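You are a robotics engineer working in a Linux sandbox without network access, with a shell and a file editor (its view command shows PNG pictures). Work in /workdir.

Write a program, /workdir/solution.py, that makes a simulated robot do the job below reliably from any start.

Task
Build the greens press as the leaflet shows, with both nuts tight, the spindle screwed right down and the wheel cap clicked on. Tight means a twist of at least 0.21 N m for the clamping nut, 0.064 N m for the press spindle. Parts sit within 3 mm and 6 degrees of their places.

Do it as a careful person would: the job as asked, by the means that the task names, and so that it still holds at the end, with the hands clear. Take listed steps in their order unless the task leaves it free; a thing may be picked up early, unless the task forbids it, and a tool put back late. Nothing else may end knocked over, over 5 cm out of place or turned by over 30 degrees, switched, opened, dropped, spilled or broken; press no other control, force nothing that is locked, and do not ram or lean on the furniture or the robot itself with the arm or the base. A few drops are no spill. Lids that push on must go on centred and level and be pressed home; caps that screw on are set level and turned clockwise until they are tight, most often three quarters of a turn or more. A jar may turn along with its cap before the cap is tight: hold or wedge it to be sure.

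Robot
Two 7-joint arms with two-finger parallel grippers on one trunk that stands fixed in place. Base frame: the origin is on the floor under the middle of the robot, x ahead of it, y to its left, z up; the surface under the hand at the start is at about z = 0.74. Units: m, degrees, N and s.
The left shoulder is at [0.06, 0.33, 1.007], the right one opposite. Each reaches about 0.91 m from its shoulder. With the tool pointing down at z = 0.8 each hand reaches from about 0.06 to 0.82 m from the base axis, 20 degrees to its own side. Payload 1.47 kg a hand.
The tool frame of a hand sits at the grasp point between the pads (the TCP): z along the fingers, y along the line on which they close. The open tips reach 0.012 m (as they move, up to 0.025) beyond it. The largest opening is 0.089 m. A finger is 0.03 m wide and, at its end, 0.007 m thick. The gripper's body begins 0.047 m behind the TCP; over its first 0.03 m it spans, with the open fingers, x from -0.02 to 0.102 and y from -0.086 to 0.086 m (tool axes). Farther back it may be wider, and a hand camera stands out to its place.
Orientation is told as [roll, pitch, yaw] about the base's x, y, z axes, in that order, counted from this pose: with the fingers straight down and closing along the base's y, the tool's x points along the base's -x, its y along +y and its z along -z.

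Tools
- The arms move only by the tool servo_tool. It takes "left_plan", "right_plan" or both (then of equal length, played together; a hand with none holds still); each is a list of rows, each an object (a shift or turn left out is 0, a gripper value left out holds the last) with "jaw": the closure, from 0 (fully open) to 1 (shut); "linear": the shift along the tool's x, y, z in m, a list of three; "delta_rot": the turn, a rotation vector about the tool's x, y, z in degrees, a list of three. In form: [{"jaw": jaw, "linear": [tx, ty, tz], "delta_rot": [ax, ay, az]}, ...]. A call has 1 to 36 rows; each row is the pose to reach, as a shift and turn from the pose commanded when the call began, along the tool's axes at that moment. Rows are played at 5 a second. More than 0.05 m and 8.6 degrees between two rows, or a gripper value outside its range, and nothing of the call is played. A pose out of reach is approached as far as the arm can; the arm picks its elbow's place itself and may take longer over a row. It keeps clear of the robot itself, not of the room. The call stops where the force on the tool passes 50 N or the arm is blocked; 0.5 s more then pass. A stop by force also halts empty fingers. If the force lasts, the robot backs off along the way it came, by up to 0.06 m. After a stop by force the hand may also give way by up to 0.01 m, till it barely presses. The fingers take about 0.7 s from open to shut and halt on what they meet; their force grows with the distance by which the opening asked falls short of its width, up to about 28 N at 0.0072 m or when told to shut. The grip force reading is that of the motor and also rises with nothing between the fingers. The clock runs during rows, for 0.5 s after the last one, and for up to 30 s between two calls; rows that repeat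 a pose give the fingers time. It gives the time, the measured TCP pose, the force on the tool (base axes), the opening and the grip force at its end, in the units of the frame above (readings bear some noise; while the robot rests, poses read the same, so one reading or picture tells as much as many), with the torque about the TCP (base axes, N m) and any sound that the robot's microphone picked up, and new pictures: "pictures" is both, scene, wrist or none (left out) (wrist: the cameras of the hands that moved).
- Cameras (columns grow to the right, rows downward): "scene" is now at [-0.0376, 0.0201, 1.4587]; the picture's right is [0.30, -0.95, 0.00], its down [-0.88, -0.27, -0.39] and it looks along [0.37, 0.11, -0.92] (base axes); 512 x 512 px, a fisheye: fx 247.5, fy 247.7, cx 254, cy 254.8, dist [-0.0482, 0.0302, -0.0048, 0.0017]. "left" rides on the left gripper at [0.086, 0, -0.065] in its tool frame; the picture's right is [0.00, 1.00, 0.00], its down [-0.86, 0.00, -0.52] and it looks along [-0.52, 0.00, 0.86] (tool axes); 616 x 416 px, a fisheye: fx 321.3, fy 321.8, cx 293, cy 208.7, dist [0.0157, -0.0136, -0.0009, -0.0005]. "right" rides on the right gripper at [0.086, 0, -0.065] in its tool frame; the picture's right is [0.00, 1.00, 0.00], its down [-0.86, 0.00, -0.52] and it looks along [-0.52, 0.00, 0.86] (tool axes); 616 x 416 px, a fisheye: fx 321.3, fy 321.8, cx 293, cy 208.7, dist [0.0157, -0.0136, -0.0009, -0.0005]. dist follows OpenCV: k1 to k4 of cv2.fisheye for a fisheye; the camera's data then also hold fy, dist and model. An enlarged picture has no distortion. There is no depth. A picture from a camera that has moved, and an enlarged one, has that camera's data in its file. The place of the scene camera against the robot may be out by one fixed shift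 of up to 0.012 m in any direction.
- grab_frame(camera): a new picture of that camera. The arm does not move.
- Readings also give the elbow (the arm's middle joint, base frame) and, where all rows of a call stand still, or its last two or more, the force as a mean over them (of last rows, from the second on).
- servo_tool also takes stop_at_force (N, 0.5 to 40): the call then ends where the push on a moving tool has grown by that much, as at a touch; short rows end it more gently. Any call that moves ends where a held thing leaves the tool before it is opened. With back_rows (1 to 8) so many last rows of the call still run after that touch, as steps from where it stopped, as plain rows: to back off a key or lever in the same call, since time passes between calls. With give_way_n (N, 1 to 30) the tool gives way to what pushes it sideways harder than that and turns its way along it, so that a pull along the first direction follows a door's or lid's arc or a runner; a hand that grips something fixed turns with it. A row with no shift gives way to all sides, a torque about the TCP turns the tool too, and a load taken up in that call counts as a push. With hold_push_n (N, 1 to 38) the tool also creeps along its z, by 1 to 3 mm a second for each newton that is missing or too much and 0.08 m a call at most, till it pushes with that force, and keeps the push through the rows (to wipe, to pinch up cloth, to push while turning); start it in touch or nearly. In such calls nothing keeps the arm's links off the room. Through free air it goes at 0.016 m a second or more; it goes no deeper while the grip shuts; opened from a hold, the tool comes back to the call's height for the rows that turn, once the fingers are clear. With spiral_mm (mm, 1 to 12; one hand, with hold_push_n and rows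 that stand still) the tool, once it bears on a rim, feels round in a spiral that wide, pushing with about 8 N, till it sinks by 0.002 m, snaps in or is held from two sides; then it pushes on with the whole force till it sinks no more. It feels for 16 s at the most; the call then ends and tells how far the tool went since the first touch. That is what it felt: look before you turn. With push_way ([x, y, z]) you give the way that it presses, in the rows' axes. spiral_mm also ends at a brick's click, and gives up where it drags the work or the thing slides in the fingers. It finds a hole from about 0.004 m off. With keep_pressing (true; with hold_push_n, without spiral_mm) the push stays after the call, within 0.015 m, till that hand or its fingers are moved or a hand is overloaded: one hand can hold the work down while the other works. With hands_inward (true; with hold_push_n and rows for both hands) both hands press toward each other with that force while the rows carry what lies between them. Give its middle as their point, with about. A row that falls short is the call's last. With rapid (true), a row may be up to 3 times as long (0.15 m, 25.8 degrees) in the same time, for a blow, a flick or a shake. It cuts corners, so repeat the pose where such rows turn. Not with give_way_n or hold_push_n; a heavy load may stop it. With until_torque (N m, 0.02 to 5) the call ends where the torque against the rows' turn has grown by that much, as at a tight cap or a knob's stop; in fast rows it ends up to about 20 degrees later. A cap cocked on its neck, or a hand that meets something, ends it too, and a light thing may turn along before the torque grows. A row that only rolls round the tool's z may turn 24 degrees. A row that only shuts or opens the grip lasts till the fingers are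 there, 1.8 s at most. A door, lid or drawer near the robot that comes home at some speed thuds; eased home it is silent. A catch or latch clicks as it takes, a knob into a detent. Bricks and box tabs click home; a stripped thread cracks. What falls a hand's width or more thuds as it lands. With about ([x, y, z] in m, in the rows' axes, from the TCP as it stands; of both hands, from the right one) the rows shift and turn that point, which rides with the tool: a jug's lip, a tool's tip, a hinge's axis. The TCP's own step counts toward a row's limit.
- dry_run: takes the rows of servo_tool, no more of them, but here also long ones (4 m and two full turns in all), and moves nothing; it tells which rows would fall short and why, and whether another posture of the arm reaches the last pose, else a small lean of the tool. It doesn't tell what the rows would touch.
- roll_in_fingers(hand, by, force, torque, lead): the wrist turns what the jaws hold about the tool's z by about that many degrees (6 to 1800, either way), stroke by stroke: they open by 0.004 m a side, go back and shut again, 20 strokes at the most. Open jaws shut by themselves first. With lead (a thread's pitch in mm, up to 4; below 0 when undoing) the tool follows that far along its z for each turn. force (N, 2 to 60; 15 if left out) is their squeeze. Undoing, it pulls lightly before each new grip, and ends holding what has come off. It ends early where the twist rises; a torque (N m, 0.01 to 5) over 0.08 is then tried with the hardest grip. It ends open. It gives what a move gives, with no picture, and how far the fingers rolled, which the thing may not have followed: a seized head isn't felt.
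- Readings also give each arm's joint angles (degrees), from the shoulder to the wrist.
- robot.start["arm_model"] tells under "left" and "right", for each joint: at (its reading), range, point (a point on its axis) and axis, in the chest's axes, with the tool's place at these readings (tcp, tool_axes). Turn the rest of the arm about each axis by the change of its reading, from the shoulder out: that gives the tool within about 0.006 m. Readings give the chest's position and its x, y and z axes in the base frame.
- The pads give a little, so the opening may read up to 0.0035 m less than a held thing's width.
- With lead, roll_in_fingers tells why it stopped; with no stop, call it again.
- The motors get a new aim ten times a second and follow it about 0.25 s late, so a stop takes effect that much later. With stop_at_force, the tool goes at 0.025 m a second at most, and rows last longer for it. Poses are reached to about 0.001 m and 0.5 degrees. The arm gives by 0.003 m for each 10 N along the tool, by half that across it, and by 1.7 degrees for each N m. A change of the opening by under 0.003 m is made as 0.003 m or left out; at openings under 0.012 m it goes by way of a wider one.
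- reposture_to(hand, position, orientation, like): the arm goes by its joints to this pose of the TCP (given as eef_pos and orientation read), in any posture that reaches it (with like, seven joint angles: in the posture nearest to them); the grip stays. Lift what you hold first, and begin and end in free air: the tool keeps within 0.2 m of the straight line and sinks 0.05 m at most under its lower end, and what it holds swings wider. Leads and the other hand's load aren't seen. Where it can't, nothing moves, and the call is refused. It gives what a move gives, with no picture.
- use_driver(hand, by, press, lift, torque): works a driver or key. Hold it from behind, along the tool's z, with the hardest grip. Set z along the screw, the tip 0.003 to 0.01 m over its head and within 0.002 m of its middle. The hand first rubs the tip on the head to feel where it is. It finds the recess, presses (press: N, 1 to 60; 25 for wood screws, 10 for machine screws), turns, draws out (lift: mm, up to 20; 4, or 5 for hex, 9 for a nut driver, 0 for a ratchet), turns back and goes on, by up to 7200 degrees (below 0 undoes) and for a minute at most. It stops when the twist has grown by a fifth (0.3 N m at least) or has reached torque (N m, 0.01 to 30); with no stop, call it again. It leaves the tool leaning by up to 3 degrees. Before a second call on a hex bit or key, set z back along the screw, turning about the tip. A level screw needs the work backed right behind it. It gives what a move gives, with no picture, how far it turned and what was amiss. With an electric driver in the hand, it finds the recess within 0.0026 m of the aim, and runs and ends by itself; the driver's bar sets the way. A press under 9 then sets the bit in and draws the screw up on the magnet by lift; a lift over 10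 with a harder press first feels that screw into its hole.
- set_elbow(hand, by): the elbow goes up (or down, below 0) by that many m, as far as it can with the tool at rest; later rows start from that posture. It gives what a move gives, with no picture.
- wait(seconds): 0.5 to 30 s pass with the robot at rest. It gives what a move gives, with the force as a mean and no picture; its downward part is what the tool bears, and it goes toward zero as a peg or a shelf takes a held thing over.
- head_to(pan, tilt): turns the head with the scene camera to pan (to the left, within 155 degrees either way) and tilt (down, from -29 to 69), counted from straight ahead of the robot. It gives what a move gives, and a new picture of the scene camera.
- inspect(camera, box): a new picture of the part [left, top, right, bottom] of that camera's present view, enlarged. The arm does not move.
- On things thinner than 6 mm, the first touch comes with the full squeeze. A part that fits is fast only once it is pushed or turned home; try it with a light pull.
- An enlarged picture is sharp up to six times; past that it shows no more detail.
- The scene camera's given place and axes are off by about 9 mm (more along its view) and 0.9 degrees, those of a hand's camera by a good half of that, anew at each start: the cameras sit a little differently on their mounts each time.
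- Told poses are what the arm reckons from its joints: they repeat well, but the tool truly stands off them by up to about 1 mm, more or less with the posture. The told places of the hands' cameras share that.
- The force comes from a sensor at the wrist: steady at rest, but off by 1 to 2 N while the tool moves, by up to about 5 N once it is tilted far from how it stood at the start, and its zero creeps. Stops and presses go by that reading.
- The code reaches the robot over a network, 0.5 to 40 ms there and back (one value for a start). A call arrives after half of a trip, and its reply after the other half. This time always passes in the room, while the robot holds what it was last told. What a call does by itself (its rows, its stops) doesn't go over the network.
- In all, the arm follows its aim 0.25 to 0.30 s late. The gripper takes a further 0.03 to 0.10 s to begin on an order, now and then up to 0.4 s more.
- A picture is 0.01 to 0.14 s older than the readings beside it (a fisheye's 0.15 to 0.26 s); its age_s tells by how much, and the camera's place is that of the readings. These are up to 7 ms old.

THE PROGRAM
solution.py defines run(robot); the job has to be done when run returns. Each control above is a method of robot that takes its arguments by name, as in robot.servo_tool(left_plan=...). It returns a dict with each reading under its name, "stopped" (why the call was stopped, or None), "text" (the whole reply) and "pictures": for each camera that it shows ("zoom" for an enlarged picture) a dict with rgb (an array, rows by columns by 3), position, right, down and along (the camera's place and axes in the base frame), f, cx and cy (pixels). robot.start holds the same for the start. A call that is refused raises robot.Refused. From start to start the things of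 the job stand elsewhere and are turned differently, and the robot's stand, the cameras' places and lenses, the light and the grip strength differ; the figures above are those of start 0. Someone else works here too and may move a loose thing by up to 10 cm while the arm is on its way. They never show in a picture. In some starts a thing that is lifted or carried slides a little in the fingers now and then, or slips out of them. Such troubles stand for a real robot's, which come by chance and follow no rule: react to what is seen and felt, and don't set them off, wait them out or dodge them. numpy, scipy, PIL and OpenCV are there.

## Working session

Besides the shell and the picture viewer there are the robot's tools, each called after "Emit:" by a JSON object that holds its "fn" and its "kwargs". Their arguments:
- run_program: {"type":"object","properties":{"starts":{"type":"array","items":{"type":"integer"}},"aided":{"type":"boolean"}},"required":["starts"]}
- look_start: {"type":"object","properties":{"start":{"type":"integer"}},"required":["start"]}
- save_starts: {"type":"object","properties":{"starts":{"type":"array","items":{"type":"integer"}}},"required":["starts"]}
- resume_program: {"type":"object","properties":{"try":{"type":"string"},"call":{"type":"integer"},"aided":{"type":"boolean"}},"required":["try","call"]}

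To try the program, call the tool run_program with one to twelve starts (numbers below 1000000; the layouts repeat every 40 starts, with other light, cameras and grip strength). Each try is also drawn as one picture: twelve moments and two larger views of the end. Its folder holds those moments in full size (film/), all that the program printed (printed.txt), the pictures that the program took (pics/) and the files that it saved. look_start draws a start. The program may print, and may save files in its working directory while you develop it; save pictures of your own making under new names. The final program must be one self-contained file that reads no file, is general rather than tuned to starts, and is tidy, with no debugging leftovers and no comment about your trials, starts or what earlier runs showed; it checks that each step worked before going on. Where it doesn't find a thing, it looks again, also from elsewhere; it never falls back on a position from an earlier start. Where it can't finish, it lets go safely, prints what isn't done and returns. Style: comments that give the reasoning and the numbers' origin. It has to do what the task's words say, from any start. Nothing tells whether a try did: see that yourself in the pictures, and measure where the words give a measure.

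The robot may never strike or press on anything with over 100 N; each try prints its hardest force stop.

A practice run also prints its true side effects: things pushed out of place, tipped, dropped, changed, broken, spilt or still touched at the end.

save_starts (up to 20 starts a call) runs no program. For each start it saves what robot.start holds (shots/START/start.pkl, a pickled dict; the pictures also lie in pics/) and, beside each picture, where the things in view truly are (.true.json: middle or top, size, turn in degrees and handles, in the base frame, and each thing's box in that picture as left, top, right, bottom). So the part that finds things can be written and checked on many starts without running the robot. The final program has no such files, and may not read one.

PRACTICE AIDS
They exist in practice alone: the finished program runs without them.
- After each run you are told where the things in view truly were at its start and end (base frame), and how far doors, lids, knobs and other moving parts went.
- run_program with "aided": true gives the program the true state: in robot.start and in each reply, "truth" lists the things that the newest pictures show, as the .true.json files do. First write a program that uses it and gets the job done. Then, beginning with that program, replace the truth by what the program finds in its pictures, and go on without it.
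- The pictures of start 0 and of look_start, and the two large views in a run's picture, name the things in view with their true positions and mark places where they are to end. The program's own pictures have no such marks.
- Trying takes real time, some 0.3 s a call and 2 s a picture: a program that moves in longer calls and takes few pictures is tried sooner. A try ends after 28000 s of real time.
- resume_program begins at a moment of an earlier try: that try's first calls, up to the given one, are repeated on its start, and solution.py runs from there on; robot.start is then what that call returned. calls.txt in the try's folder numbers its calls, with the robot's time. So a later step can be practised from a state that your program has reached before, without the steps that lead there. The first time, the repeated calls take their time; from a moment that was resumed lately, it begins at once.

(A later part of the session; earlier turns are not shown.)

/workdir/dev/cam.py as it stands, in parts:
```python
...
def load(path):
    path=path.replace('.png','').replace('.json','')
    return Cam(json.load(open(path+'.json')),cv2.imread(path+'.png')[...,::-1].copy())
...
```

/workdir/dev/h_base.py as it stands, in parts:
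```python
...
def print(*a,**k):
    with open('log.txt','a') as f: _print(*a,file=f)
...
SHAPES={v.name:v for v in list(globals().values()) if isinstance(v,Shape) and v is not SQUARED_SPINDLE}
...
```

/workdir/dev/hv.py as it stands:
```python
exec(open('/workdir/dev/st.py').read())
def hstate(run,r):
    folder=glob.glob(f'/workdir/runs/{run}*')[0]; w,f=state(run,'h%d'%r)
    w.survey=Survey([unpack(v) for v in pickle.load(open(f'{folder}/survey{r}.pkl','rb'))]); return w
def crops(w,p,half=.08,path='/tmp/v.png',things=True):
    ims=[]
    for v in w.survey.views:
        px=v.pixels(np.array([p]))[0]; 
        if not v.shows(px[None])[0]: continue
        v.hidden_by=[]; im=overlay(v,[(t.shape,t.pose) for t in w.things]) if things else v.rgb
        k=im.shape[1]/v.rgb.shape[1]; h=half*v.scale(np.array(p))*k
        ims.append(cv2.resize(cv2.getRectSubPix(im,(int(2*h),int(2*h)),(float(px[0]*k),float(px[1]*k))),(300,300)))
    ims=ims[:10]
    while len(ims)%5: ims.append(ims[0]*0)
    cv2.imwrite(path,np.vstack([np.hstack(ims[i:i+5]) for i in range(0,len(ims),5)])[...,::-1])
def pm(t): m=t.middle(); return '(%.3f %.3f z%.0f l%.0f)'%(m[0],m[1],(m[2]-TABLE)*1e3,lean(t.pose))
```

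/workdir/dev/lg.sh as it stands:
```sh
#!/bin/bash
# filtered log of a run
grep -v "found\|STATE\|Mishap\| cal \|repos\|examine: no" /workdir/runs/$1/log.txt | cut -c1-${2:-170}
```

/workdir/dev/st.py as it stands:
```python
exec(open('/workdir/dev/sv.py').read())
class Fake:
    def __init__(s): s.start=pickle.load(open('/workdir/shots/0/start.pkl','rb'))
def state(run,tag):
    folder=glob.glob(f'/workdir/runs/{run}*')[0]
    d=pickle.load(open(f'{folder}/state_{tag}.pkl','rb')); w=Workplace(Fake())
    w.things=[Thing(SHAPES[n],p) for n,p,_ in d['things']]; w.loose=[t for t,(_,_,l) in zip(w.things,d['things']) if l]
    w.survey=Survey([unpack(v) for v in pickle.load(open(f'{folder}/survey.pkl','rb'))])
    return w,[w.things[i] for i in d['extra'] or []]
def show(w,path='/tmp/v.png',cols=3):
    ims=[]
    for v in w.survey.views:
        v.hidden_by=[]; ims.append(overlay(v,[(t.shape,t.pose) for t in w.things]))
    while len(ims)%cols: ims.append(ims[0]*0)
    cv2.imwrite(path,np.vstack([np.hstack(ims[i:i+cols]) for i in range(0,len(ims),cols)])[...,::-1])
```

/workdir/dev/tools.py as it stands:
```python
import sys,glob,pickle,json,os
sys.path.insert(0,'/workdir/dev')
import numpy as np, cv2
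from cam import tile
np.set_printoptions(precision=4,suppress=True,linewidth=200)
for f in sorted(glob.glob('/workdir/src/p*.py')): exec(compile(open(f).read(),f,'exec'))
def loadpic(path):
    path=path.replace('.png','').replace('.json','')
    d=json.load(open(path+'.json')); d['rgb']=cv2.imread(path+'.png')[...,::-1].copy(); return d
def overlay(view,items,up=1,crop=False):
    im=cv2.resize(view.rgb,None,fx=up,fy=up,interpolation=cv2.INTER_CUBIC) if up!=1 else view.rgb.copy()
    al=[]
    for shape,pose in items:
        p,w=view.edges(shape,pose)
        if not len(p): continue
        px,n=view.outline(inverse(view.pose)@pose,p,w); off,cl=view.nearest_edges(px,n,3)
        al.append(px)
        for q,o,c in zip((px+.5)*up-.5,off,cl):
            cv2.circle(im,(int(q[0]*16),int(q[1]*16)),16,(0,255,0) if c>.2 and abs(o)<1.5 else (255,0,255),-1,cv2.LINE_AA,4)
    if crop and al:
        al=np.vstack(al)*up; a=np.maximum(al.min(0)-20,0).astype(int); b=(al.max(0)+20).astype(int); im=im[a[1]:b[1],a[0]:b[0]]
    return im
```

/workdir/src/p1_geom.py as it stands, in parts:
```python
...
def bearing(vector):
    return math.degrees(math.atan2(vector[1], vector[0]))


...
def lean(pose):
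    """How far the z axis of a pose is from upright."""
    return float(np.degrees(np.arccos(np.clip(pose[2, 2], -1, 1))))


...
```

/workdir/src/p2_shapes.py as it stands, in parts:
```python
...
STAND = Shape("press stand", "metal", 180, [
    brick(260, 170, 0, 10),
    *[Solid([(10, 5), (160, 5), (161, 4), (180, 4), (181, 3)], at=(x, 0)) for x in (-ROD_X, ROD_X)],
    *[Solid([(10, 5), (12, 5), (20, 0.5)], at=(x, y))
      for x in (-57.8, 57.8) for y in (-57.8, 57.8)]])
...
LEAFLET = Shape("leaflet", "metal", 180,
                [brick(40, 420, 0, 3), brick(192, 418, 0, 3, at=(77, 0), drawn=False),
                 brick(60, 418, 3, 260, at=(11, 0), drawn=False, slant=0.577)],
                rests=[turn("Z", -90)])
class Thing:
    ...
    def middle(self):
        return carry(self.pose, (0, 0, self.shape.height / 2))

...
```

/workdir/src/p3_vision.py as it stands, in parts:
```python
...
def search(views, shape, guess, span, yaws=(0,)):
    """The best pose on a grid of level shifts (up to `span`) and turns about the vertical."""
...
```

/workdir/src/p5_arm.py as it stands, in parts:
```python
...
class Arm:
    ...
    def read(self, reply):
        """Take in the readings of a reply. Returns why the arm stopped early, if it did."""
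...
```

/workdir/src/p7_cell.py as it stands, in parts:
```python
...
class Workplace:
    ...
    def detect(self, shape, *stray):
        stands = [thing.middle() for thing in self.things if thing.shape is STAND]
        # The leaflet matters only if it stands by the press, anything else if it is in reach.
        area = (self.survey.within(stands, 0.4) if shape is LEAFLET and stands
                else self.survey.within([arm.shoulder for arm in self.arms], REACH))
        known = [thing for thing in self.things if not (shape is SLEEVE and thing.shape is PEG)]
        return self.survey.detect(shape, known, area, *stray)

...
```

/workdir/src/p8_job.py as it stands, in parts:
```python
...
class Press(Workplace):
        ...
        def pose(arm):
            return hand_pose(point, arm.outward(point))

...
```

```bash
cd /workdir; ls runs/044_start259/pics | head -8; ls runs/044_start259/pics | wc -l; cat runs/044_start259/printed.txt | tail -30 | cut -c1-200; dev/lg.sh 044_start259 200 | sed -n 95,150p
```

```text
000_left.json
000_left.png
000_right.json
000_right.png
000_scene.json
000_scene.png
009_right.json
009_right.png
376
TROUBLE the long sleeve has slipped out
TROUBLE the short spacer has slipped out
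TROUBLE the fingers didn't get hold of the short spacer
TROUBLE the fingers didn't get hold of the short spacer
TROUBLE the fingers didn't get hold of the short spacer
TROUBLE the fingers didn't get hold of the short spacer
TROUBLE the fingers didn't get hold of the short spacer
TROUBLE it went wrong too often
calls 762 t1767 jmax [142.  62. 167. 156.  57.  93. 175.]
DROP short spacer row 10 (0.459 -0.025 z203 lean0 b19)
TROUBLE the short spacer has slipped out
=== step 8 short spacer t947 call 437
  HUNT short spacer 16s round 5 0.41(0.468 0.220 z20 lean91 b-11) 0.41(0.604 -0.022 z18 lean88 b169) 0.38(0.524 0.118 z41 lean1 b-0) 0.36(0.531 -0.007 z140 lean1 b85) 0.34(0.695 0.164 z43 lean1 b-0)
  o64 IDENT spacer at [0.468 0.22  0.749] -> 0.37 (0.473 0.219 z18 lean68 b85) TRUE (0.543 0.200 z140 tilt0 yaw-58.0) 14s
  o66 IDENT spacer at [ 0.604 -0.022  0.747] -> 0.41 (0.604 -0.002 z17 lean90 b175) TRUE (0.428 -0.035 z8 tilt0 yaw-157.0) 16s
  o68 IDENT spacer at [0.524 0.118 0.773] -> 0.00 (0.489 0.163 z44 lean99 b154) TRUE (0.543 0.200 z140 tilt0 yaw-58.0) 9s
  o70 IDENT spacer at [ 0.531 -0.007  0.872] -> 0.00 (0.536 -0.024 z143 lean90 b-95) TRUE (0.428 -0.035 z8 tilt0 yaw-157.0) 11s
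  o72 IDENT spacer at [0.695 0.164 0.776] -> 0.56 (0.698 0.155 z58 lean90 b-0) TRUE (0.543 0.200 z140 tilt0 yaw-58.0) 8s
  HUNT short spacer 19s round 6 0.47(0.676 0.189 z21 lean86 b173) 0.44(0.683 0.114 z45 lean94 b-1) 0.32(0.472 0.222 z19 lean90 b87) 0.29(0.541 0.200 z165 lean3 b0) 0.28(0.773 0.346 z174 lean92 b164)
  o74 IDENT spacer at [0.676 0.189 0.75 ] -> 0.00 (0.689 0.162 z22 lean76 b173) TRUE (0.543 0.200 z140 tilt0 yaw-58.0) 17s
  o76 IDENT spacer at [0.683 0.114 0.775] -> 0.51 (0.692 0.146 z47 lean73 b-174) TRUE (0.543 0.200 z140 tilt0 yaw-58.0) 9s
  o78 IDENT spacer at [0.472 0.222 0.748] -> 0.39 (0.476 0.226 z23 lean78 b-96) TRUE (0.543 0.200 z140 tilt0 yaw-58.0) 16s
  o80 IDENT spacer at [0.541 0.2   0.897] -> 0.39 (0.548 0.189 z168 lean25 b-39) TRUE (0.543 0.200 z140 tilt0 yaw-58.0) 10s
  o82 IDENT spacer at [0.773 0.346 0.903] -> 0.60 (0.761 0.322 z175 lean90 b-2) TRUE (0.543 0.200 z140 tilt0 yaw-58.0) 9s
 pick short spacer left (0.761 0.322 z175 lean90 b-2) [-1. 20. -5.] w22 roomy t1301 call 549
  o83 sight spacer [-6.9 5.8 0.0|0.0 -0.0 -4.2] 0.47
  o85 IDENT spacer at [0.761 0.322 0.904] -> 0.58 (0.760 0.327 z176 lean83 b-2) TRUE (0.543 0.200 z140 tilt0 yaw-58.0) 9s
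TROUBLE the fingers didn't get hold of the short spacer
=== step 8 short spacer t1333 call 566
 pick short spacer left (0.760 0.327 z176 lean83 b-2) [-10.  26.  23.] w22 roomy t1335 call 566
  o86 sight spacer [9.2 -5.1 0.0|-0.0 -0.0 -3.6] 0.43
  o88 IDENT spacer at [0.76  0.327 0.905] -> 0.60 (0.762 0.327 z177 lean97 b179) TRUE (0.543 0.200 z140 tilt0 yaw-58.0) 10s
   not as expected (0.762 0.327 z177 lean97 b179)
 pick short spacer left (0.762 0.327 z177 lean97 b179) [-172.  -36.   18.] w22 roomy t1355 call 575
  o89 sight spacer [9.5 0.3 0.0|-0.0 0.0 8.0] 0.18
  o91 IDENT spacer at [0.762 0.327 0.907] -> 0.56 (0.761 0.305 z180 lean83 b-2) TRUE (0.543 0.200 z140 tilt0 yaw-58.0) 10s
   not as expected (0.761 0.305 z180 lean83 b-2)
 pick short spacer left (0.761 0.305 z180 lean83 b-2) [-1. 17. -5.] w22 roomy t1385 call 586
  o92 sight spacer [4.7 5.1 0.0|0.0 0.0 -8.1] 0.45
  o94 IDENT spacer at [0.761 0.305 0.908] -> 0.56 (0.761 0.317 z182 lean84 b-1) TRUE (0.543 0.200 z140 tilt0 yaw-58.0) 9s
   not as expected (0.761 0.317 z182 lean84 b-1)
 pick short spacer left (0.761 0.317 z182 lean84 b-1) [-4. 16. 16.] w22 roomy t1407 call 595
  o95 sight spacer [-9.2 -6.5 0.0|-0.0 -0.0 -3.8] 0.17
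  o97 IDENT spacer at [0.761 0.317 0.911] -> 0.57 (0.761 0.319 z183 lean84 b-2) TRUE (0.543 0.200 z140 tilt0 yaw-58.0) 9s
TROUBLE the fingers didn't get hold of the short spacer
=== step 8 short spacer t1438 call 612
 pick short spacer left (0.761 0.319 z183 lean84 b-2) [-4. 16. 16.] w22 roomy t1440 call 612
  o98 sight spacer [0.3 -5.2 0.0|0.0 0.0 -0.0] 0.44
  o100 IDENT spacer at [0.761 0.319 0.912] -> 0.61 (0.763 0.328 z184 lean82 b-4) TRUE (0.543 0.200 z140 tilt0 yaw-58.0) 9s
   not as expected (0.763 0.328 z184 lean82 b-4)
 pick short spacer left (0.763 0.328 z184 lean82 b-4) [-3. 18. -5.] w22 roomy t1458 call 622
  o101 sight spacer [-1.2 8.7 0.0|0.0 -0.0 0.3] 0.47
  o103 IDENT spacer at [0.763 0.328 0.913] -> 0.61 (0.763 0.327 z182 lean97 b176) TRUE (0.543 0.200 z140 tilt0 yaw-58.0) 9s
   not as expected (0.763 0.327 z182 lean97 b176)
 pick short spacer left (0.763 0.327 z182 lean97 b176) [-172.  -35.   24.] w22 roomy t1481 call 631
  o104 sight spacer [2.3 -12.7 0.0|0.0 0.0 -8.0] 0.30
  o106 IDENT spacer at [0.763 0.327 0.912] -> 0.61 (0.763 0.327 z181 lean84 b-2) TRUE (0.543 0.200 z140 tilt0 yaw-58.0) 9s
   not as expected (0.763 0.327 z181 lean84 b-2)
 pick short spacer left (0.763 0.327 z181 lean84 b-2) [  3.  25. -16.] w22 roomy t1511 call 642
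  o107 sight spacer [8.5 -1.9 0.0|-0.0 -0.0 -0.2] 0.42
  o109 IDENT spacer at [0.763 0.327 0.91 ] -> 0.59 (0.763 0.327 z179 lean97 b179) TRUE (0.543 0.200 z140 tilt0 yaw-58.0) 9s
   not as expected (0.763 0.327 z179 lean97 b179)
 pick short spacer left (0.763 0.327 z179 lean97 b179) [-172.  -36.   18.] w22 roomy t1533 call 652
  o110 sight spacer [1.8 11.7 0.0|0.0 -0.0 7.9] 0.22
  o112 IDENT spacer at [0.763 0.327 0.908] -> 0.60 (0.763 0.327 z181 lean83 b-1) TRUE (0.543 0.200 z140 tilt0 yaw-58.0) 9s
```

```bash
cd /workdir; cat dev/sv.py; cat > dev/hunts.py <<'EOF'
# collects the hunts of the logs with the truth
import re,glob,pickle,os,numpy as np
out=[]
for folder in sorted(glob.glob('/workdir/runs/04[1-9]*')+glob.glob('/workdir/runs/05*')):
    if not os.path.exists(folder+'/log.txt'): continue
    L=open(folder+'/log.txt').read().split('\n'); drop=None
    for i,l in enumerate(L):
        if l.startswith('DROP'):
            m=re.match(r'DROP (.*) row \d+ \((\S+) (\S+) z(\S+)',l); drop=(m[1],float(m[2]),float(m[3]),float(m[4]))
        m=re.match(r'  HUNT (.*?) \d+s round (\d+)',l)
        if not m: continue
        name,r=m[1],int(m[2])
        if not os.path.exists(f'{folder}/state_h{r}.pkl') or not os.path.exists(f'{folder}/survey{r}.pkl'): continue
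        d=pickle.load(open(f'{folder}/state_h{r}.pkl','rb'))
        known=[p[:2,3] for n,p,_ in d['things'] if n==name]
        tr=[]
        for k in L[i+1:]:
            if k.startswith('DROP') or k.startswith(' set down') : break
            mm=re.search(r'IDENT (\S+) .*TRUE \((\S+) (\S+) z(\S+) tilt(\S+)',k)
            if mm and mm[1]==name.split()[1]:
                p=np.array([float(mm[2]),float(mm[3])])
                if all(np.linalg.norm(p-q)>.02 for q in known): tr.append((*p,float(mm[4]),mm[5])); break
        out.append((folder.split('/')[-1],r,name,drop,tr[0] if tr else None)); print(out[-1])
pickle.dump(out,open('/tmp/hunts.pkl','wb'))
EOF
python3 dev/hunts.py | sed 's/np.float64//g' | cut -c1-170
```

```text
exec(open('/workdir/dev/tools.py').read())
def survey_log(n):
    f=[g for g in sorted(glob.glob(f'/workdir/runs/01[0-4]_start{n}/log.pkl'))][-1]
    return pickle.load(open(f,'rb'))
NAMES={'press stand':STAND,'drip dish':DISH,'cross trivet':TRIVET,'strainer cup':CUP,'press plate':PLATE,'long sleeve':SLEEVE,'cross beam':BEAM,'short spacer':SPACER,'thick washer':WASHER,'square bush':BUSH,'hand wheel':WHEEL,'clamping nut':NUT}
def truth(n):
    out={}
    for f in glob.glob(f'/workdir/shots/{n%40}/pics/*.true.json'):
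        d=json.load(open(f)); d=d if isinstance(d,list) else d.get('things',d)
        for t in d:
            if t['name'] in NAMES:
                out[(t['name'],round(t['centre'][0],2),round(t['centre'][1],2))]=(NAMES[t['name']],standing(*t['centre'][:2],t['foot_top_z'][0],t['yaw']+(30 if 'nut' in t['name'] else 0)))
    return list(out.values())
def unpack(d):
    v=View.__new__(View); v.__dict__.update(d); v.tone=cv2.GaussianBlur(np.log(v.rgb.astype(np.float32)+30),(0,0),.8); v.hidden_by=[]
    v.correct(inverse(v.told)@v.pose); return v
def cal_log(n,run='012'):
    d=pickle.load(open(f'/workdir/runs/{run}_start{n}/log.pkl','rb'))
    return [unpack(v) for v in d['views']],{k:([unpack(v) for v in c],p,f) for k,(c,p,f) in d['cal'].items()}
SHAPES={v.name:v for v in list(globals().values()) if isinstance(v,Shape) and v is not SQUARED_SPINDLE}
def looks(run):
    out=[]
    for i,who,v,name,p0,p,sup,hid in pickle.load(open(glob.glob(f'/workdir/runs/{run}*/looks.pkl')[0],'rb')):
        v=unpack(v); v.hidden_by=[Thing(SHAPES[n],q) for n,q in hid]; out.append((i,who,v,SHAPES[name],p0,p,sup))
    return out
def mm(a,b):
    d=np.r_[(a[:3,3]-b[:3,3])*1e3,Rotation.from_matrix(a[:3,:3]@b[:3,:3].T).as_rotvec(degrees=True)]
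    return '[%.1f %.1f %.1f|%.1f %.1f %.1f]'%tuple(d)
('041_start205', 1, 'hand wheel', None, None)
('041_start212', 1, 'hand wheel', None, None)
('042_start205', 1, 'hand wheel', None, None)
('042_start205', 2, 'hand wheel', None, None)
('042_start205', 3, 'hand wheel', None, None)
('042_start205', 4, 'hand wheel', None, None)
('042_start205', 5, 'hand wheel', None, None)
('042_start205', 6, 'hand wheel', None, None)
('042_start205', 7, 'hand wheel', None, None)
('042_start205', 8, 'hand wheel', None, None)
('042_start205', 9, 'hand wheel', None, None)
('042_start205', 10, 'hand wheel', None, None)
('042_start205', 11, 'hand wheel', None, None)
('042_start205', 12, 'hand wheel', None, None)
('042_start205', 13, 'hand wheel', None, None)
('042_start205', 14, 'hand wheel', None, None)
('042_start205', 15, 'hand wheel', None, None)
('042_start205', 16, 'hand wheel', None, None)
('042_start205', 16, 'press plate', None, None)
('042_start205', 17, 'hand wheel', None, None)
('042_start205', 18, 'hand wheel', None, None)
('042_start212', 1, 'wheel cap', None, None)
('042_start212', 2, 'wheel cap', None, None)
('042_start212', 3, 'wheel cap', None, None)
('042_start212', 4, 'wheel cap', None, None)
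('042_start212', 5, 'wheel cap', None, None)
('042_start212', 6, 'wheel cap', None, None)
('042_start212', 7, 'wheel cap', None, None)
('042_start212', 8, 'wheel cap', None, None)
('042_start212', 9, 'wheel cap', None, None)
('042_start212', 10, 'wheel cap', None, None)
('042_start212', 11, 'wheel cap', None, None)
('042_start212', 12, 'wheel cap', None, None)
('042_start212', 13, 'hand wheel', None, None)
('042_start212', 13, 'wheel cap', None, None)
('042_start212', 14, 'wheel cap', None, None)
('042_start212', 15, 'wheel cap', None, None)
('042_start212', 16, 'hand wheel', None, None)
('042_start212', 16, 'wheel cap', None, None)
('043_start241', 1, 'strainer cup', ('strainer cup', 0.653, 0.231, 92.0), None)
('043_start241', 2, 'square bush', ('square bush', 0.616, 0.161, 168.0), None)
('043_start241', 3, 'clamping nut', ('clamping nut', 0.649, 0.077, 210.0), None)
('043_start243', 1, 'press plate', ('press plate', 0.607, -0.075, 167.0), None)
('043_start243', 2, 'press spindle', ('press plate', 0.607, -0.075, 167.0), None)
('043_start243', 3, 'hand wheel', ('press plate', 0.607, -0.075, 167.0), None)
('043_start243', 4, 'hand wheel', ('hand wheel', 0.489, -0.0, 182.0), None)
('043_start246', 1, 'short spacer', ('short spacer', 0.572, -0.103, 50.0), None)
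('043_start246', 2, 'short spacer', ('short spacer', 0.572, -0.103, 50.0), None)
('043_start246', 3, 'thick washer', ('thick washer', 0.576, 0.002, 96.0), None)
('043_start246', 4, 'thick washer', ('thick washer', 0.576, 0.002, 96.0), None)
('043_start246', 5, 'thick washer', ('thick washer', 0.576, 0.002, 96.0), None)
('043_start246', 6, 'thick washer', ('thick washer', 0.576, 0.002, 96.0), None)
('043_start250', 1, 'long sleeve', ('long sleeve', 0.729, 0.362, 124.0), None)
('043_start250', 2, 'square bush', ('square bush', 0.586, -0.039, 53.0), None)
('043_start250', 3, 'cross beam', ('cross beam', 0.605, 0.132, 177.0), None)
('043_start250', 4, 'cross beam', ('cross beam', 0.605, 0.132, 177.0), None)
('043_start250', 5, 'cross beam', ('cross beam', 0.605, 0.132, 177.0), None)
('043_start250', 6, 'cross beam', ('cross beam', 0.605, 0.132, 177.0), None)
('043_start250', 7, 'cross beam', ('cross beam', 0.605, 0.132, 177.0), None)
('043_start251', 1, 'press plate', ('press plate', 0.635, -0.012, 238.0), None)
('043_start251', 2, 'long sleeve', ('long sleeve', 0.643, 0.296, 257.0), None)
('043_start251', 3, 'long sleeve', ('long sleeve', 0.643, 0.296, 257.0), None)
('043_start251', 4, 'thick washer', ('thick washer', 0.521, -0.115, 44.0), None)
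('043_start255', 1, 'cross trivet', ('cross trivet', 0.592, 0.53, 55.0), None)
('043_start255', 2, 'strainer cup', ('strainer cup', 0.573, 0.304, 200.0), None)
('043_start255', 3, 'clamping nut', ('strainer cup', 0.573, 0.304, 200.0), None)
('043_start255', 4, 'clamping nut', ('strainer cup', 0.573, 0.304, 200.0), None)
('044_start256', 1, 'cross trivet', None, ((0.533), (0.35), 16.0, '0'))
('044_start256', 2, 'short spacer', ('short spacer', 0.427, -0.167, 49.0), ((0.403), (-0.218), 8.0, '0'))
('044_start257', 1, 'strainer cup', ('strainer cup', 0.518, 0.311, 133.0), ((0.489), (0.354), 39.0, '8'))
('044_start257', 2, 'long sleeve', ('long sleeve', 0.643, 0.37, 182.0), ((0.706), (0.384), 10.0, '90'))
('044_start257', 3, 'long sleeve', ('long sleeve', 0.643, 0.37, 182.0), ((0.376), (-0.155), 10.0, '90'))
('044_start257', 4, 'square bush', ('square bush', 0.62, 0.175, 166.0), ((0.445), (0.051), 18.0, '90'))
('044_start257', 5, 'cross beam', ('cross beam', 0.568, 0.186, 176.0), ((0.489), (0.185), 6.0, '0'))
('044_start257', 6, 'thick washer', ('thick washer', 0.62, -0.037, 141.0), ((0.484), (-0.198), 4.0, '0'))
('044_start257', 7, 'clamping nut', ('clamping nut', 0.632, 0.028, 205.0), ((0.602), (-0.274), 8.0, '0'))
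('044_start257', 8, 'press spindle', ('press spindle', 0.688, -0.08, 54.0), None)
('044_start257', 9, 'press spindle', ('press spindle', 0.688, -0.08, 54.0), None)
('044_start257', 10, 'hand wheel', ('press spindle', 0.688, -0.08, 54.0), ((0.454), (0.075), 9.0, '180'))
('044_start257', 11, 'hand wheel', ('press spindle', 0.688, -0.08, 54.0), ((0.431), (-0.149), 66.0, '71'))
('044_start257', 12, 'hand wheel', ('hand wheel', 0.495, 0.219, 42.0), ((0.496), (0.225), 35.0, '169'))
('044_start258', 3, 'square bush', ('square bush', 0.533, 0.041, 207.0), ((0.613), (-0.245), 13.0, '180'))
('044_start259', 3, 'long sleeve', ('long sleeve', 0.548, 0.288, 151.0), ((0.554), (0.344), 55.0, '0'))
('044_start259', 4, 'long sleeve', ('long sleeve', 0.548, 0.288, 151.0), ((0.554), (0.344), 55.0, '0'))
('044_start259', 5, 'short spacer', ('short spacer', 0.459, -0.025, 203.0), ((0.428), (-0.035), 8.0, '0'))
('044_start259', 6, 'short spacer', ('short spacer', 0.459, -0.025, 203.0), None)
('044_start260', 1, 'short spacer', ('short spacer', 0.576, 0.037, 155.0), ((0.588), (0.064), 20.0, '90'))
('044_start260', 2, 'short spacer', ('short spacer', 0.576, 0.037, 155.0), ((0.588), (0.064), 20.0, '90'))
('044_start260', 3, 'short spacer', ('short spacer', 0.576, 0.037, 155.0), ((0.588), (0.064), 20.0, '90'))
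('044_start260', 4, 'short spacer', ('short spacer', 0.576, 0.037, 155.0), ((0.588), (0.064), 20.0, '90'))
('044_start260', 5, 'short spacer', ('short spacer', 0.576, 0.037, 155.0), ((0.588), (0.064), 20.0, '90'))
('044_start260', 6, 'short spacer', ('short spacer', 0.576, 0.037, 155.0), ((0.588), (0.064), 20.0, '90'))
('044_start260', 7, 'short spacer', ('short spacer', 0.576, 0.037, 155.0), ((0.588), (0.064), 20.0, '90'))
('044_start260', 8, 'short spacer', ('short spacer', 0.576, 0.037, 155.0), ((0.588), (0.064), 20.0, '90'))
('044_start260', 9, 'short spacer', ('short spacer', 0.576, 0.037, 155.0), ((0.588), (0.064), 20.0, '90'))
('044_start260', 10, 'short spacer', ('short spacer', 0.576, 0.037, 155.0), None)
('044_start261', 1, 'cross trivet', ('cross trivet', 0.556, 0.52, 88.0), ((0.547), (0.594), 6.0, '0'))
('044_start261', 2, 'cross trivet', ('cross trivet', 0.556, 0.52, 88.0), ((0.547), (0.594), 6.0, '0'))
('044_start261', 3, 'cross trivet', ('cross trivet', 0.556, 0.52, 88.0), ((0.547), (0.594), 6.0, '0'))
('044_start261', 4, 'cross trivet', ('cross trivet', 0.556, 0.52, 88.0), ((0.547), (0.594), 6.0, '0'))
('044_start261', 5, 'cross trivet', ('cross trivet', 0.556, 0.52, 88.0), ((0.547), (0.594), 6.0, '0'))
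('044_start261', 6, 'cross trivet', ('cross trivet', 0.556, 0.52, 88.0), ((0.547), (0.594), 6.0, '0'))
('044_start261', 7, 'cross trivet', ('cross trivet', 0.556, 0.52, 88.0), ((0.547), (0.594), 6.0, '0'))
('044_start261', 8, 'press plate', ('press plate', 0.624, 0.034, 237.0), ((0.628), (0.021), 38.0, '0'))
('044_start261', 9, 'press spindle', ('press spindle', 0.562, 0.218, 229.0), None)
('044_start261', 10, 'wheel cap', ('wheel cap', 0.436, -0.005, 27.0), None)
```

```bash
cd /workdir; cat > /tmp/a.py <<'EOF'
exec(open('/workdir/dev/hv.py').read())
w=hstate('044_start260',2)
for t in w.things:
    if t.shape in (LEAFLET,STAND): print(t.shape.name,t.pose[:3,3],bearing(t.pose[:3,0]))
show(w)
EOF
python3 /tmp/a.py; cat dev/tools.py | head -40
```

```text
press stand [0.6196 0.1938 0.74  ] 96.33824089081769
leaflet [0.7933 0.2496 0.74  ] -8.351212607730966
import sys,glob,pickle,json,os
sys.path.insert(0,'/workdir/dev')
import numpy as np, cv2
from cam import tile
np.set_printoptions(precision=4,suppress=True,linewidth=200)
for f in sorted(glob.glob('/workdir/src/p*.py')): exec(compile(open(f).read(),f,'exec'))
def loadpic(path):
    path=path.replace('.png','').replace('.json','')
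    d=json.load(open(path+'.json')); d['rgb']=cv2.imread(path+'.png')[...,::-1].copy(); return d
def overlay(view,items,up=1,crop=False):
    im=cv2.resize(view.rgb,None,fx=up,fy=up,interpolation=cv2.INTER_CUBIC) if up!=1 else view.rgb.copy()
    al=[]
    for shape,pose in items:
        p,w=view.edges(shape,pose)
        if not len(p): continue
        px,n=view.outline(inverse(view.pose)@pose,p,w); off,cl=view.nearest_edges(px,n,3)
        al.append(px)
        for q,o,c in zip((px+.5)*up-.5,off,cl):
            cv2.circle(im,(int(q[0]*16),int(q[1]*16)),16,(0,255,0) if c>.2 and abs(o)<1.5 else (255,0,255),-1,cv2.LINE_AA,4)
    if crop and al:
        al=np.vstack(al)*up; a=np.maximum(al.min(0)-20,0).astype(int); b=(al.max(0)+20).astype(int); im=im[a[1]:b[1],a[0]:b[0]]
    return im
```

View /tmp/v.png

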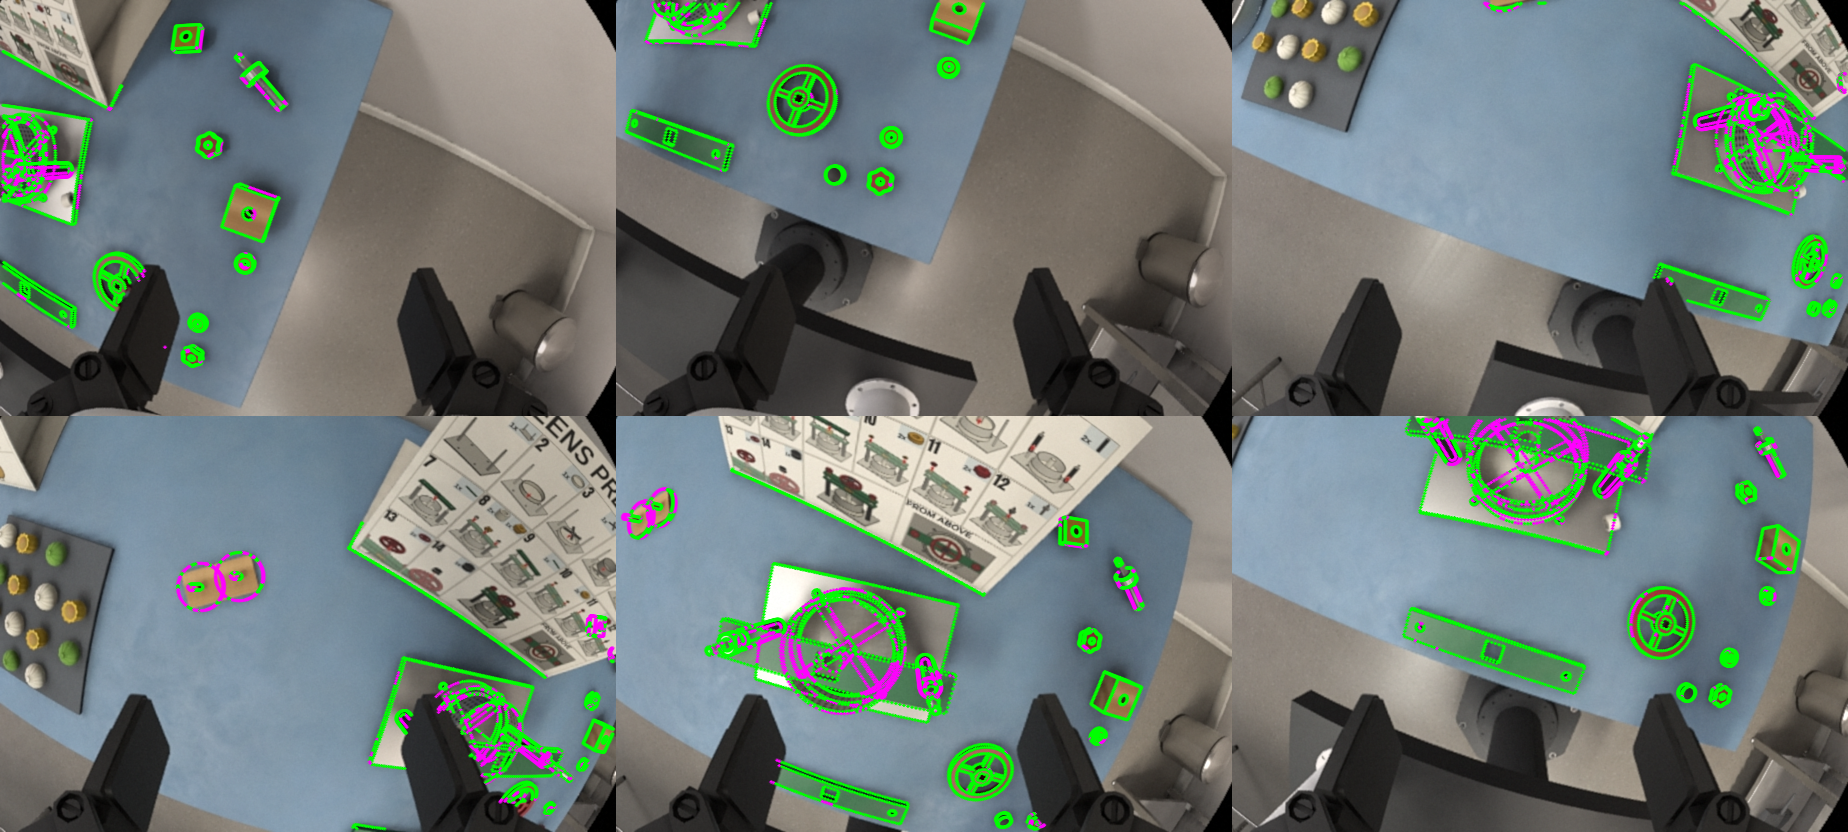

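```bash
cd /workdir; python3 - <<'EOF'
s=open('dev/hunts.py').read()
s=s.replace("        out.append(","""        if not tr:
            for k in L[i+1:]:
                if k.startswith('DROP') or k.startswith(' set down') or 'step' in k and 0: break
                mm=re.search(r'IDENT (\\S+) .*-> (\\S+) \\((\\S+) (\\S+) z(\\S+) lean(\\S+)',k)
                if mm and mm[1]==name.split()[1] and float(mm[2])>.7:
                    p=np.array([float(mm[3]),float(mm[4])])
                    if all(np.linalg.norm(p-q)>.02 for q in known): tr.append((*p,float(mm[5]),mm[6])); break
        if tr: out.append(""").replace("; print(out[-1])","")
open('dev/hunts.py','w').write(s)
EOF
python3 dev/hunts.py
cat > dev/hrank.py <<'EOF'
exec(open('/workdir/dev/hv.py').read())
import time
H=pickle.load(open('/tmp/hunts.pkl','rb')); seen={}
H=[h for h in H if seen.setdefault((h[0],h[2],round(h[4][0],2)),[]).append(1) or len(seen[(h[0],h[2],round(h[4][0],2))])<=3]
if len(sys.argv)>2: H=[h for h in H if sys.argv[2] in h[2]]
for run,r,name,drop,tr in H[int(sys.argv[1])::2]:
    w=hstate(run,r); t=time.time(); L=w.detect(SHAPES[name],True,())
    k=[i for i,(s,x) in enumerate(L) if np.linalg.norm(x.middle()[:2]-tr[:2])<.025]
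    print(run[4:],r,name,'true',np.round(tr[:3],3),tr[3],'RANK',k[:1],'%.2f'%L[k[0]][0] if k else '','| false',' '.join('%.2f%s'%(s,pm(x)) for i,(s,x) in enumerate(L[:3]) if i not in k)[:70],'%.0fs'%(time.time()-t),flush=True)
EOF
(python3 dev/hrank.py 0 > /tmp/h0 2>&1 & python3 dev/hrank.py 1 > /tmp/h1 2>&1; wait); sort /tmp/h0 /tmp/h1 | cut -c1-190
```

```text
start256 1 cross trivet true [ 0.533  0.35  16.   ] 0 RANK [0] 0.65 | false 0.18(0.507 0.836 z6 l2) 0.17(0.315 0.456 z19 l1) 8s
start256 2 short spacer true [ 0.403 -0.218  8.   ] 0 RANK [0] 0.54 | false 0.41(0.768 0.142 z47 l88) 0.40(0.765 0.133 z21 l90) 15s
start257 1 strainer cup true [ 0.489  0.354 39.   ] 8 RANK [0] 0.34 | false 0.18(0.639 -0.032 z38 l1) 0.18(0.687 0.135 z65 l0) 8s
start257 10 hand wheel true [0.454 0.075 9.   ] 180 RANK [0] 0.87 | false 0.16(0.655 0.093 z183 l88) 27s
start257 11 hand wheel true [ 0.431 -0.149 66.   ] 71 RANK []  | false 0.82(0.495 0.223 z10 l179) 0.23(0.484 0.249 z50 l92) 0.21(0.496 0.215  29s
start257 12 hand wheel true [ 0.496  0.225 35.   ] 169 RANK [0] 0.78 | false 0.27(0.513 0.203 z49 l88) 30s
start257 2 long sleeve true [ 0.706  0.384 10.   ] 90 RANK [0] 0.90 | false 0.47(0.668 0.234 z17 l89) 0.45(0.619 0.233 z46 l90) 23s
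start257 3 long sleeve true [ 0.376 -0.155 10.   ] 90 RANK [0] 0.81 | false 0.44(0.609 0.235 z48 l89) 0.43(0.614 0.235 z73 l1) 23s
start257 4 square bush true [ 0.445  0.051 18.   ] 90 RANK [0] 0.72 | false 0.21(0.621 -0.204 z26 l91) 0.17(0.492 -0.194 z28 l91) 22s
start257 5 cross beam true [0.489 0.185 6.   ] 0 RANK [0] 0.93 | false 0.14(0.641 0.220 z136 l2) 0.14(0.648 0.083 z138 l1) 10s
start257 6 thick washer true [ 0.484 -0.198  4.   ] 0 RANK [0] 0.86 | false 0.77(0.631 -0.040 z3 l1) 0.39(0.632 -0.046 z15 l91) 16s
start257 7 clamping nut true [ 0.602 -0.274  8.   ] 0 RANK [0] 0.80 | false 0.63(0.758 0.141 z3 l2) 0.40(0.503 -0.029 z24 l92) 27s
start258 3 square bush true [ 0.613 -0.245 13.   ] 180 RANK [0] 0.53 | false 0.20(0.333 -0.341 z19 l91) 0.19(0.275 -0.093 z29 l89) 19s
start259 3 long sleeve true [ 0.554  0.344 55.   ] 0 RANK [6] 0.46 | false 0.67(0.508 0.075 z23 l90) 0.57(0.508 0.096 z21 l90) 0.56(0.510 0.111 z 21s
start259 4 long sleeve true [ 0.554  0.344 55.   ] 0 RANK [0] 0.61 | false 0.55(0.511 0.099 z19 l90) 0.51(0.480 0.118 z73 l1) 28s
start259 5 short spacer true [ 0.428 -0.035  8.   ] 0 RANK []  | false 0.41(0.468 0.220 z20 l91) 0.41(0.604 -0.022 z18 l88) 0.38(0.524 0.118  12s
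start260 1 short spacer true [ 0.588  0.064 20.   ] 90 RANK []  | false 0.63(0.777 0.233 z21 l94) 0.56(0.835 -0.163 z48 l89) 0.40(0.795 0.260  14s
start260 2 short spacer true [ 0.588  0.064 20.   ] 90 RANK []  | false 0.56(0.772 0.204 z21 l86) 0.42(0.751 0.055 z18 l92) 0.40(0.762 0.060 z 14s
start260 3 short spacer true [ 0.588  0.064 20.   ] 90 RANK []  | false 0.60(0.774 0.209 z19 l88) 0.54(0.751 0.056 z19 l92) 0.43(0.756 0.062 z 14s
start261 1 cross trivet true [0.547 0.594 6.   ] 0 RANK [0] 0.65 | false 0.19(0.562 0.834 z8 l2) 8s
start261 10 wheel cap true [ 0.4   -0.064  7.   ] 180 RANK [0] 0.81 | false 0.66(0.610 0.318 z22 l91) 0.59(0.605 0.313 z48 l95) 17s
start261 2 cross trivet true [0.547 0.594 6.   ] 0 RANK [0] 0.57 | false 0.21(0.558 0.835 z7 l1) 9s
start261 3 cross trivet true [0.547 0.594 6.   ] 0 RANK [0] 0.61 | false 0.24(0.576 0.835 z7 l2) 10s
start261 8 press plate true [ 0.628  0.021 38.   ] 0 RANK [0] 0.91 | false 0.49(0.602 0.248 z43 l127) 0.46(0.636 0.242 z68 l126) 15s
start261 9 press spindle true [ 0.53  0.2  58.  ] 0 RANK [0] 0.64 | false 0.42(0.779 0.243 z55 l0) 24s
```

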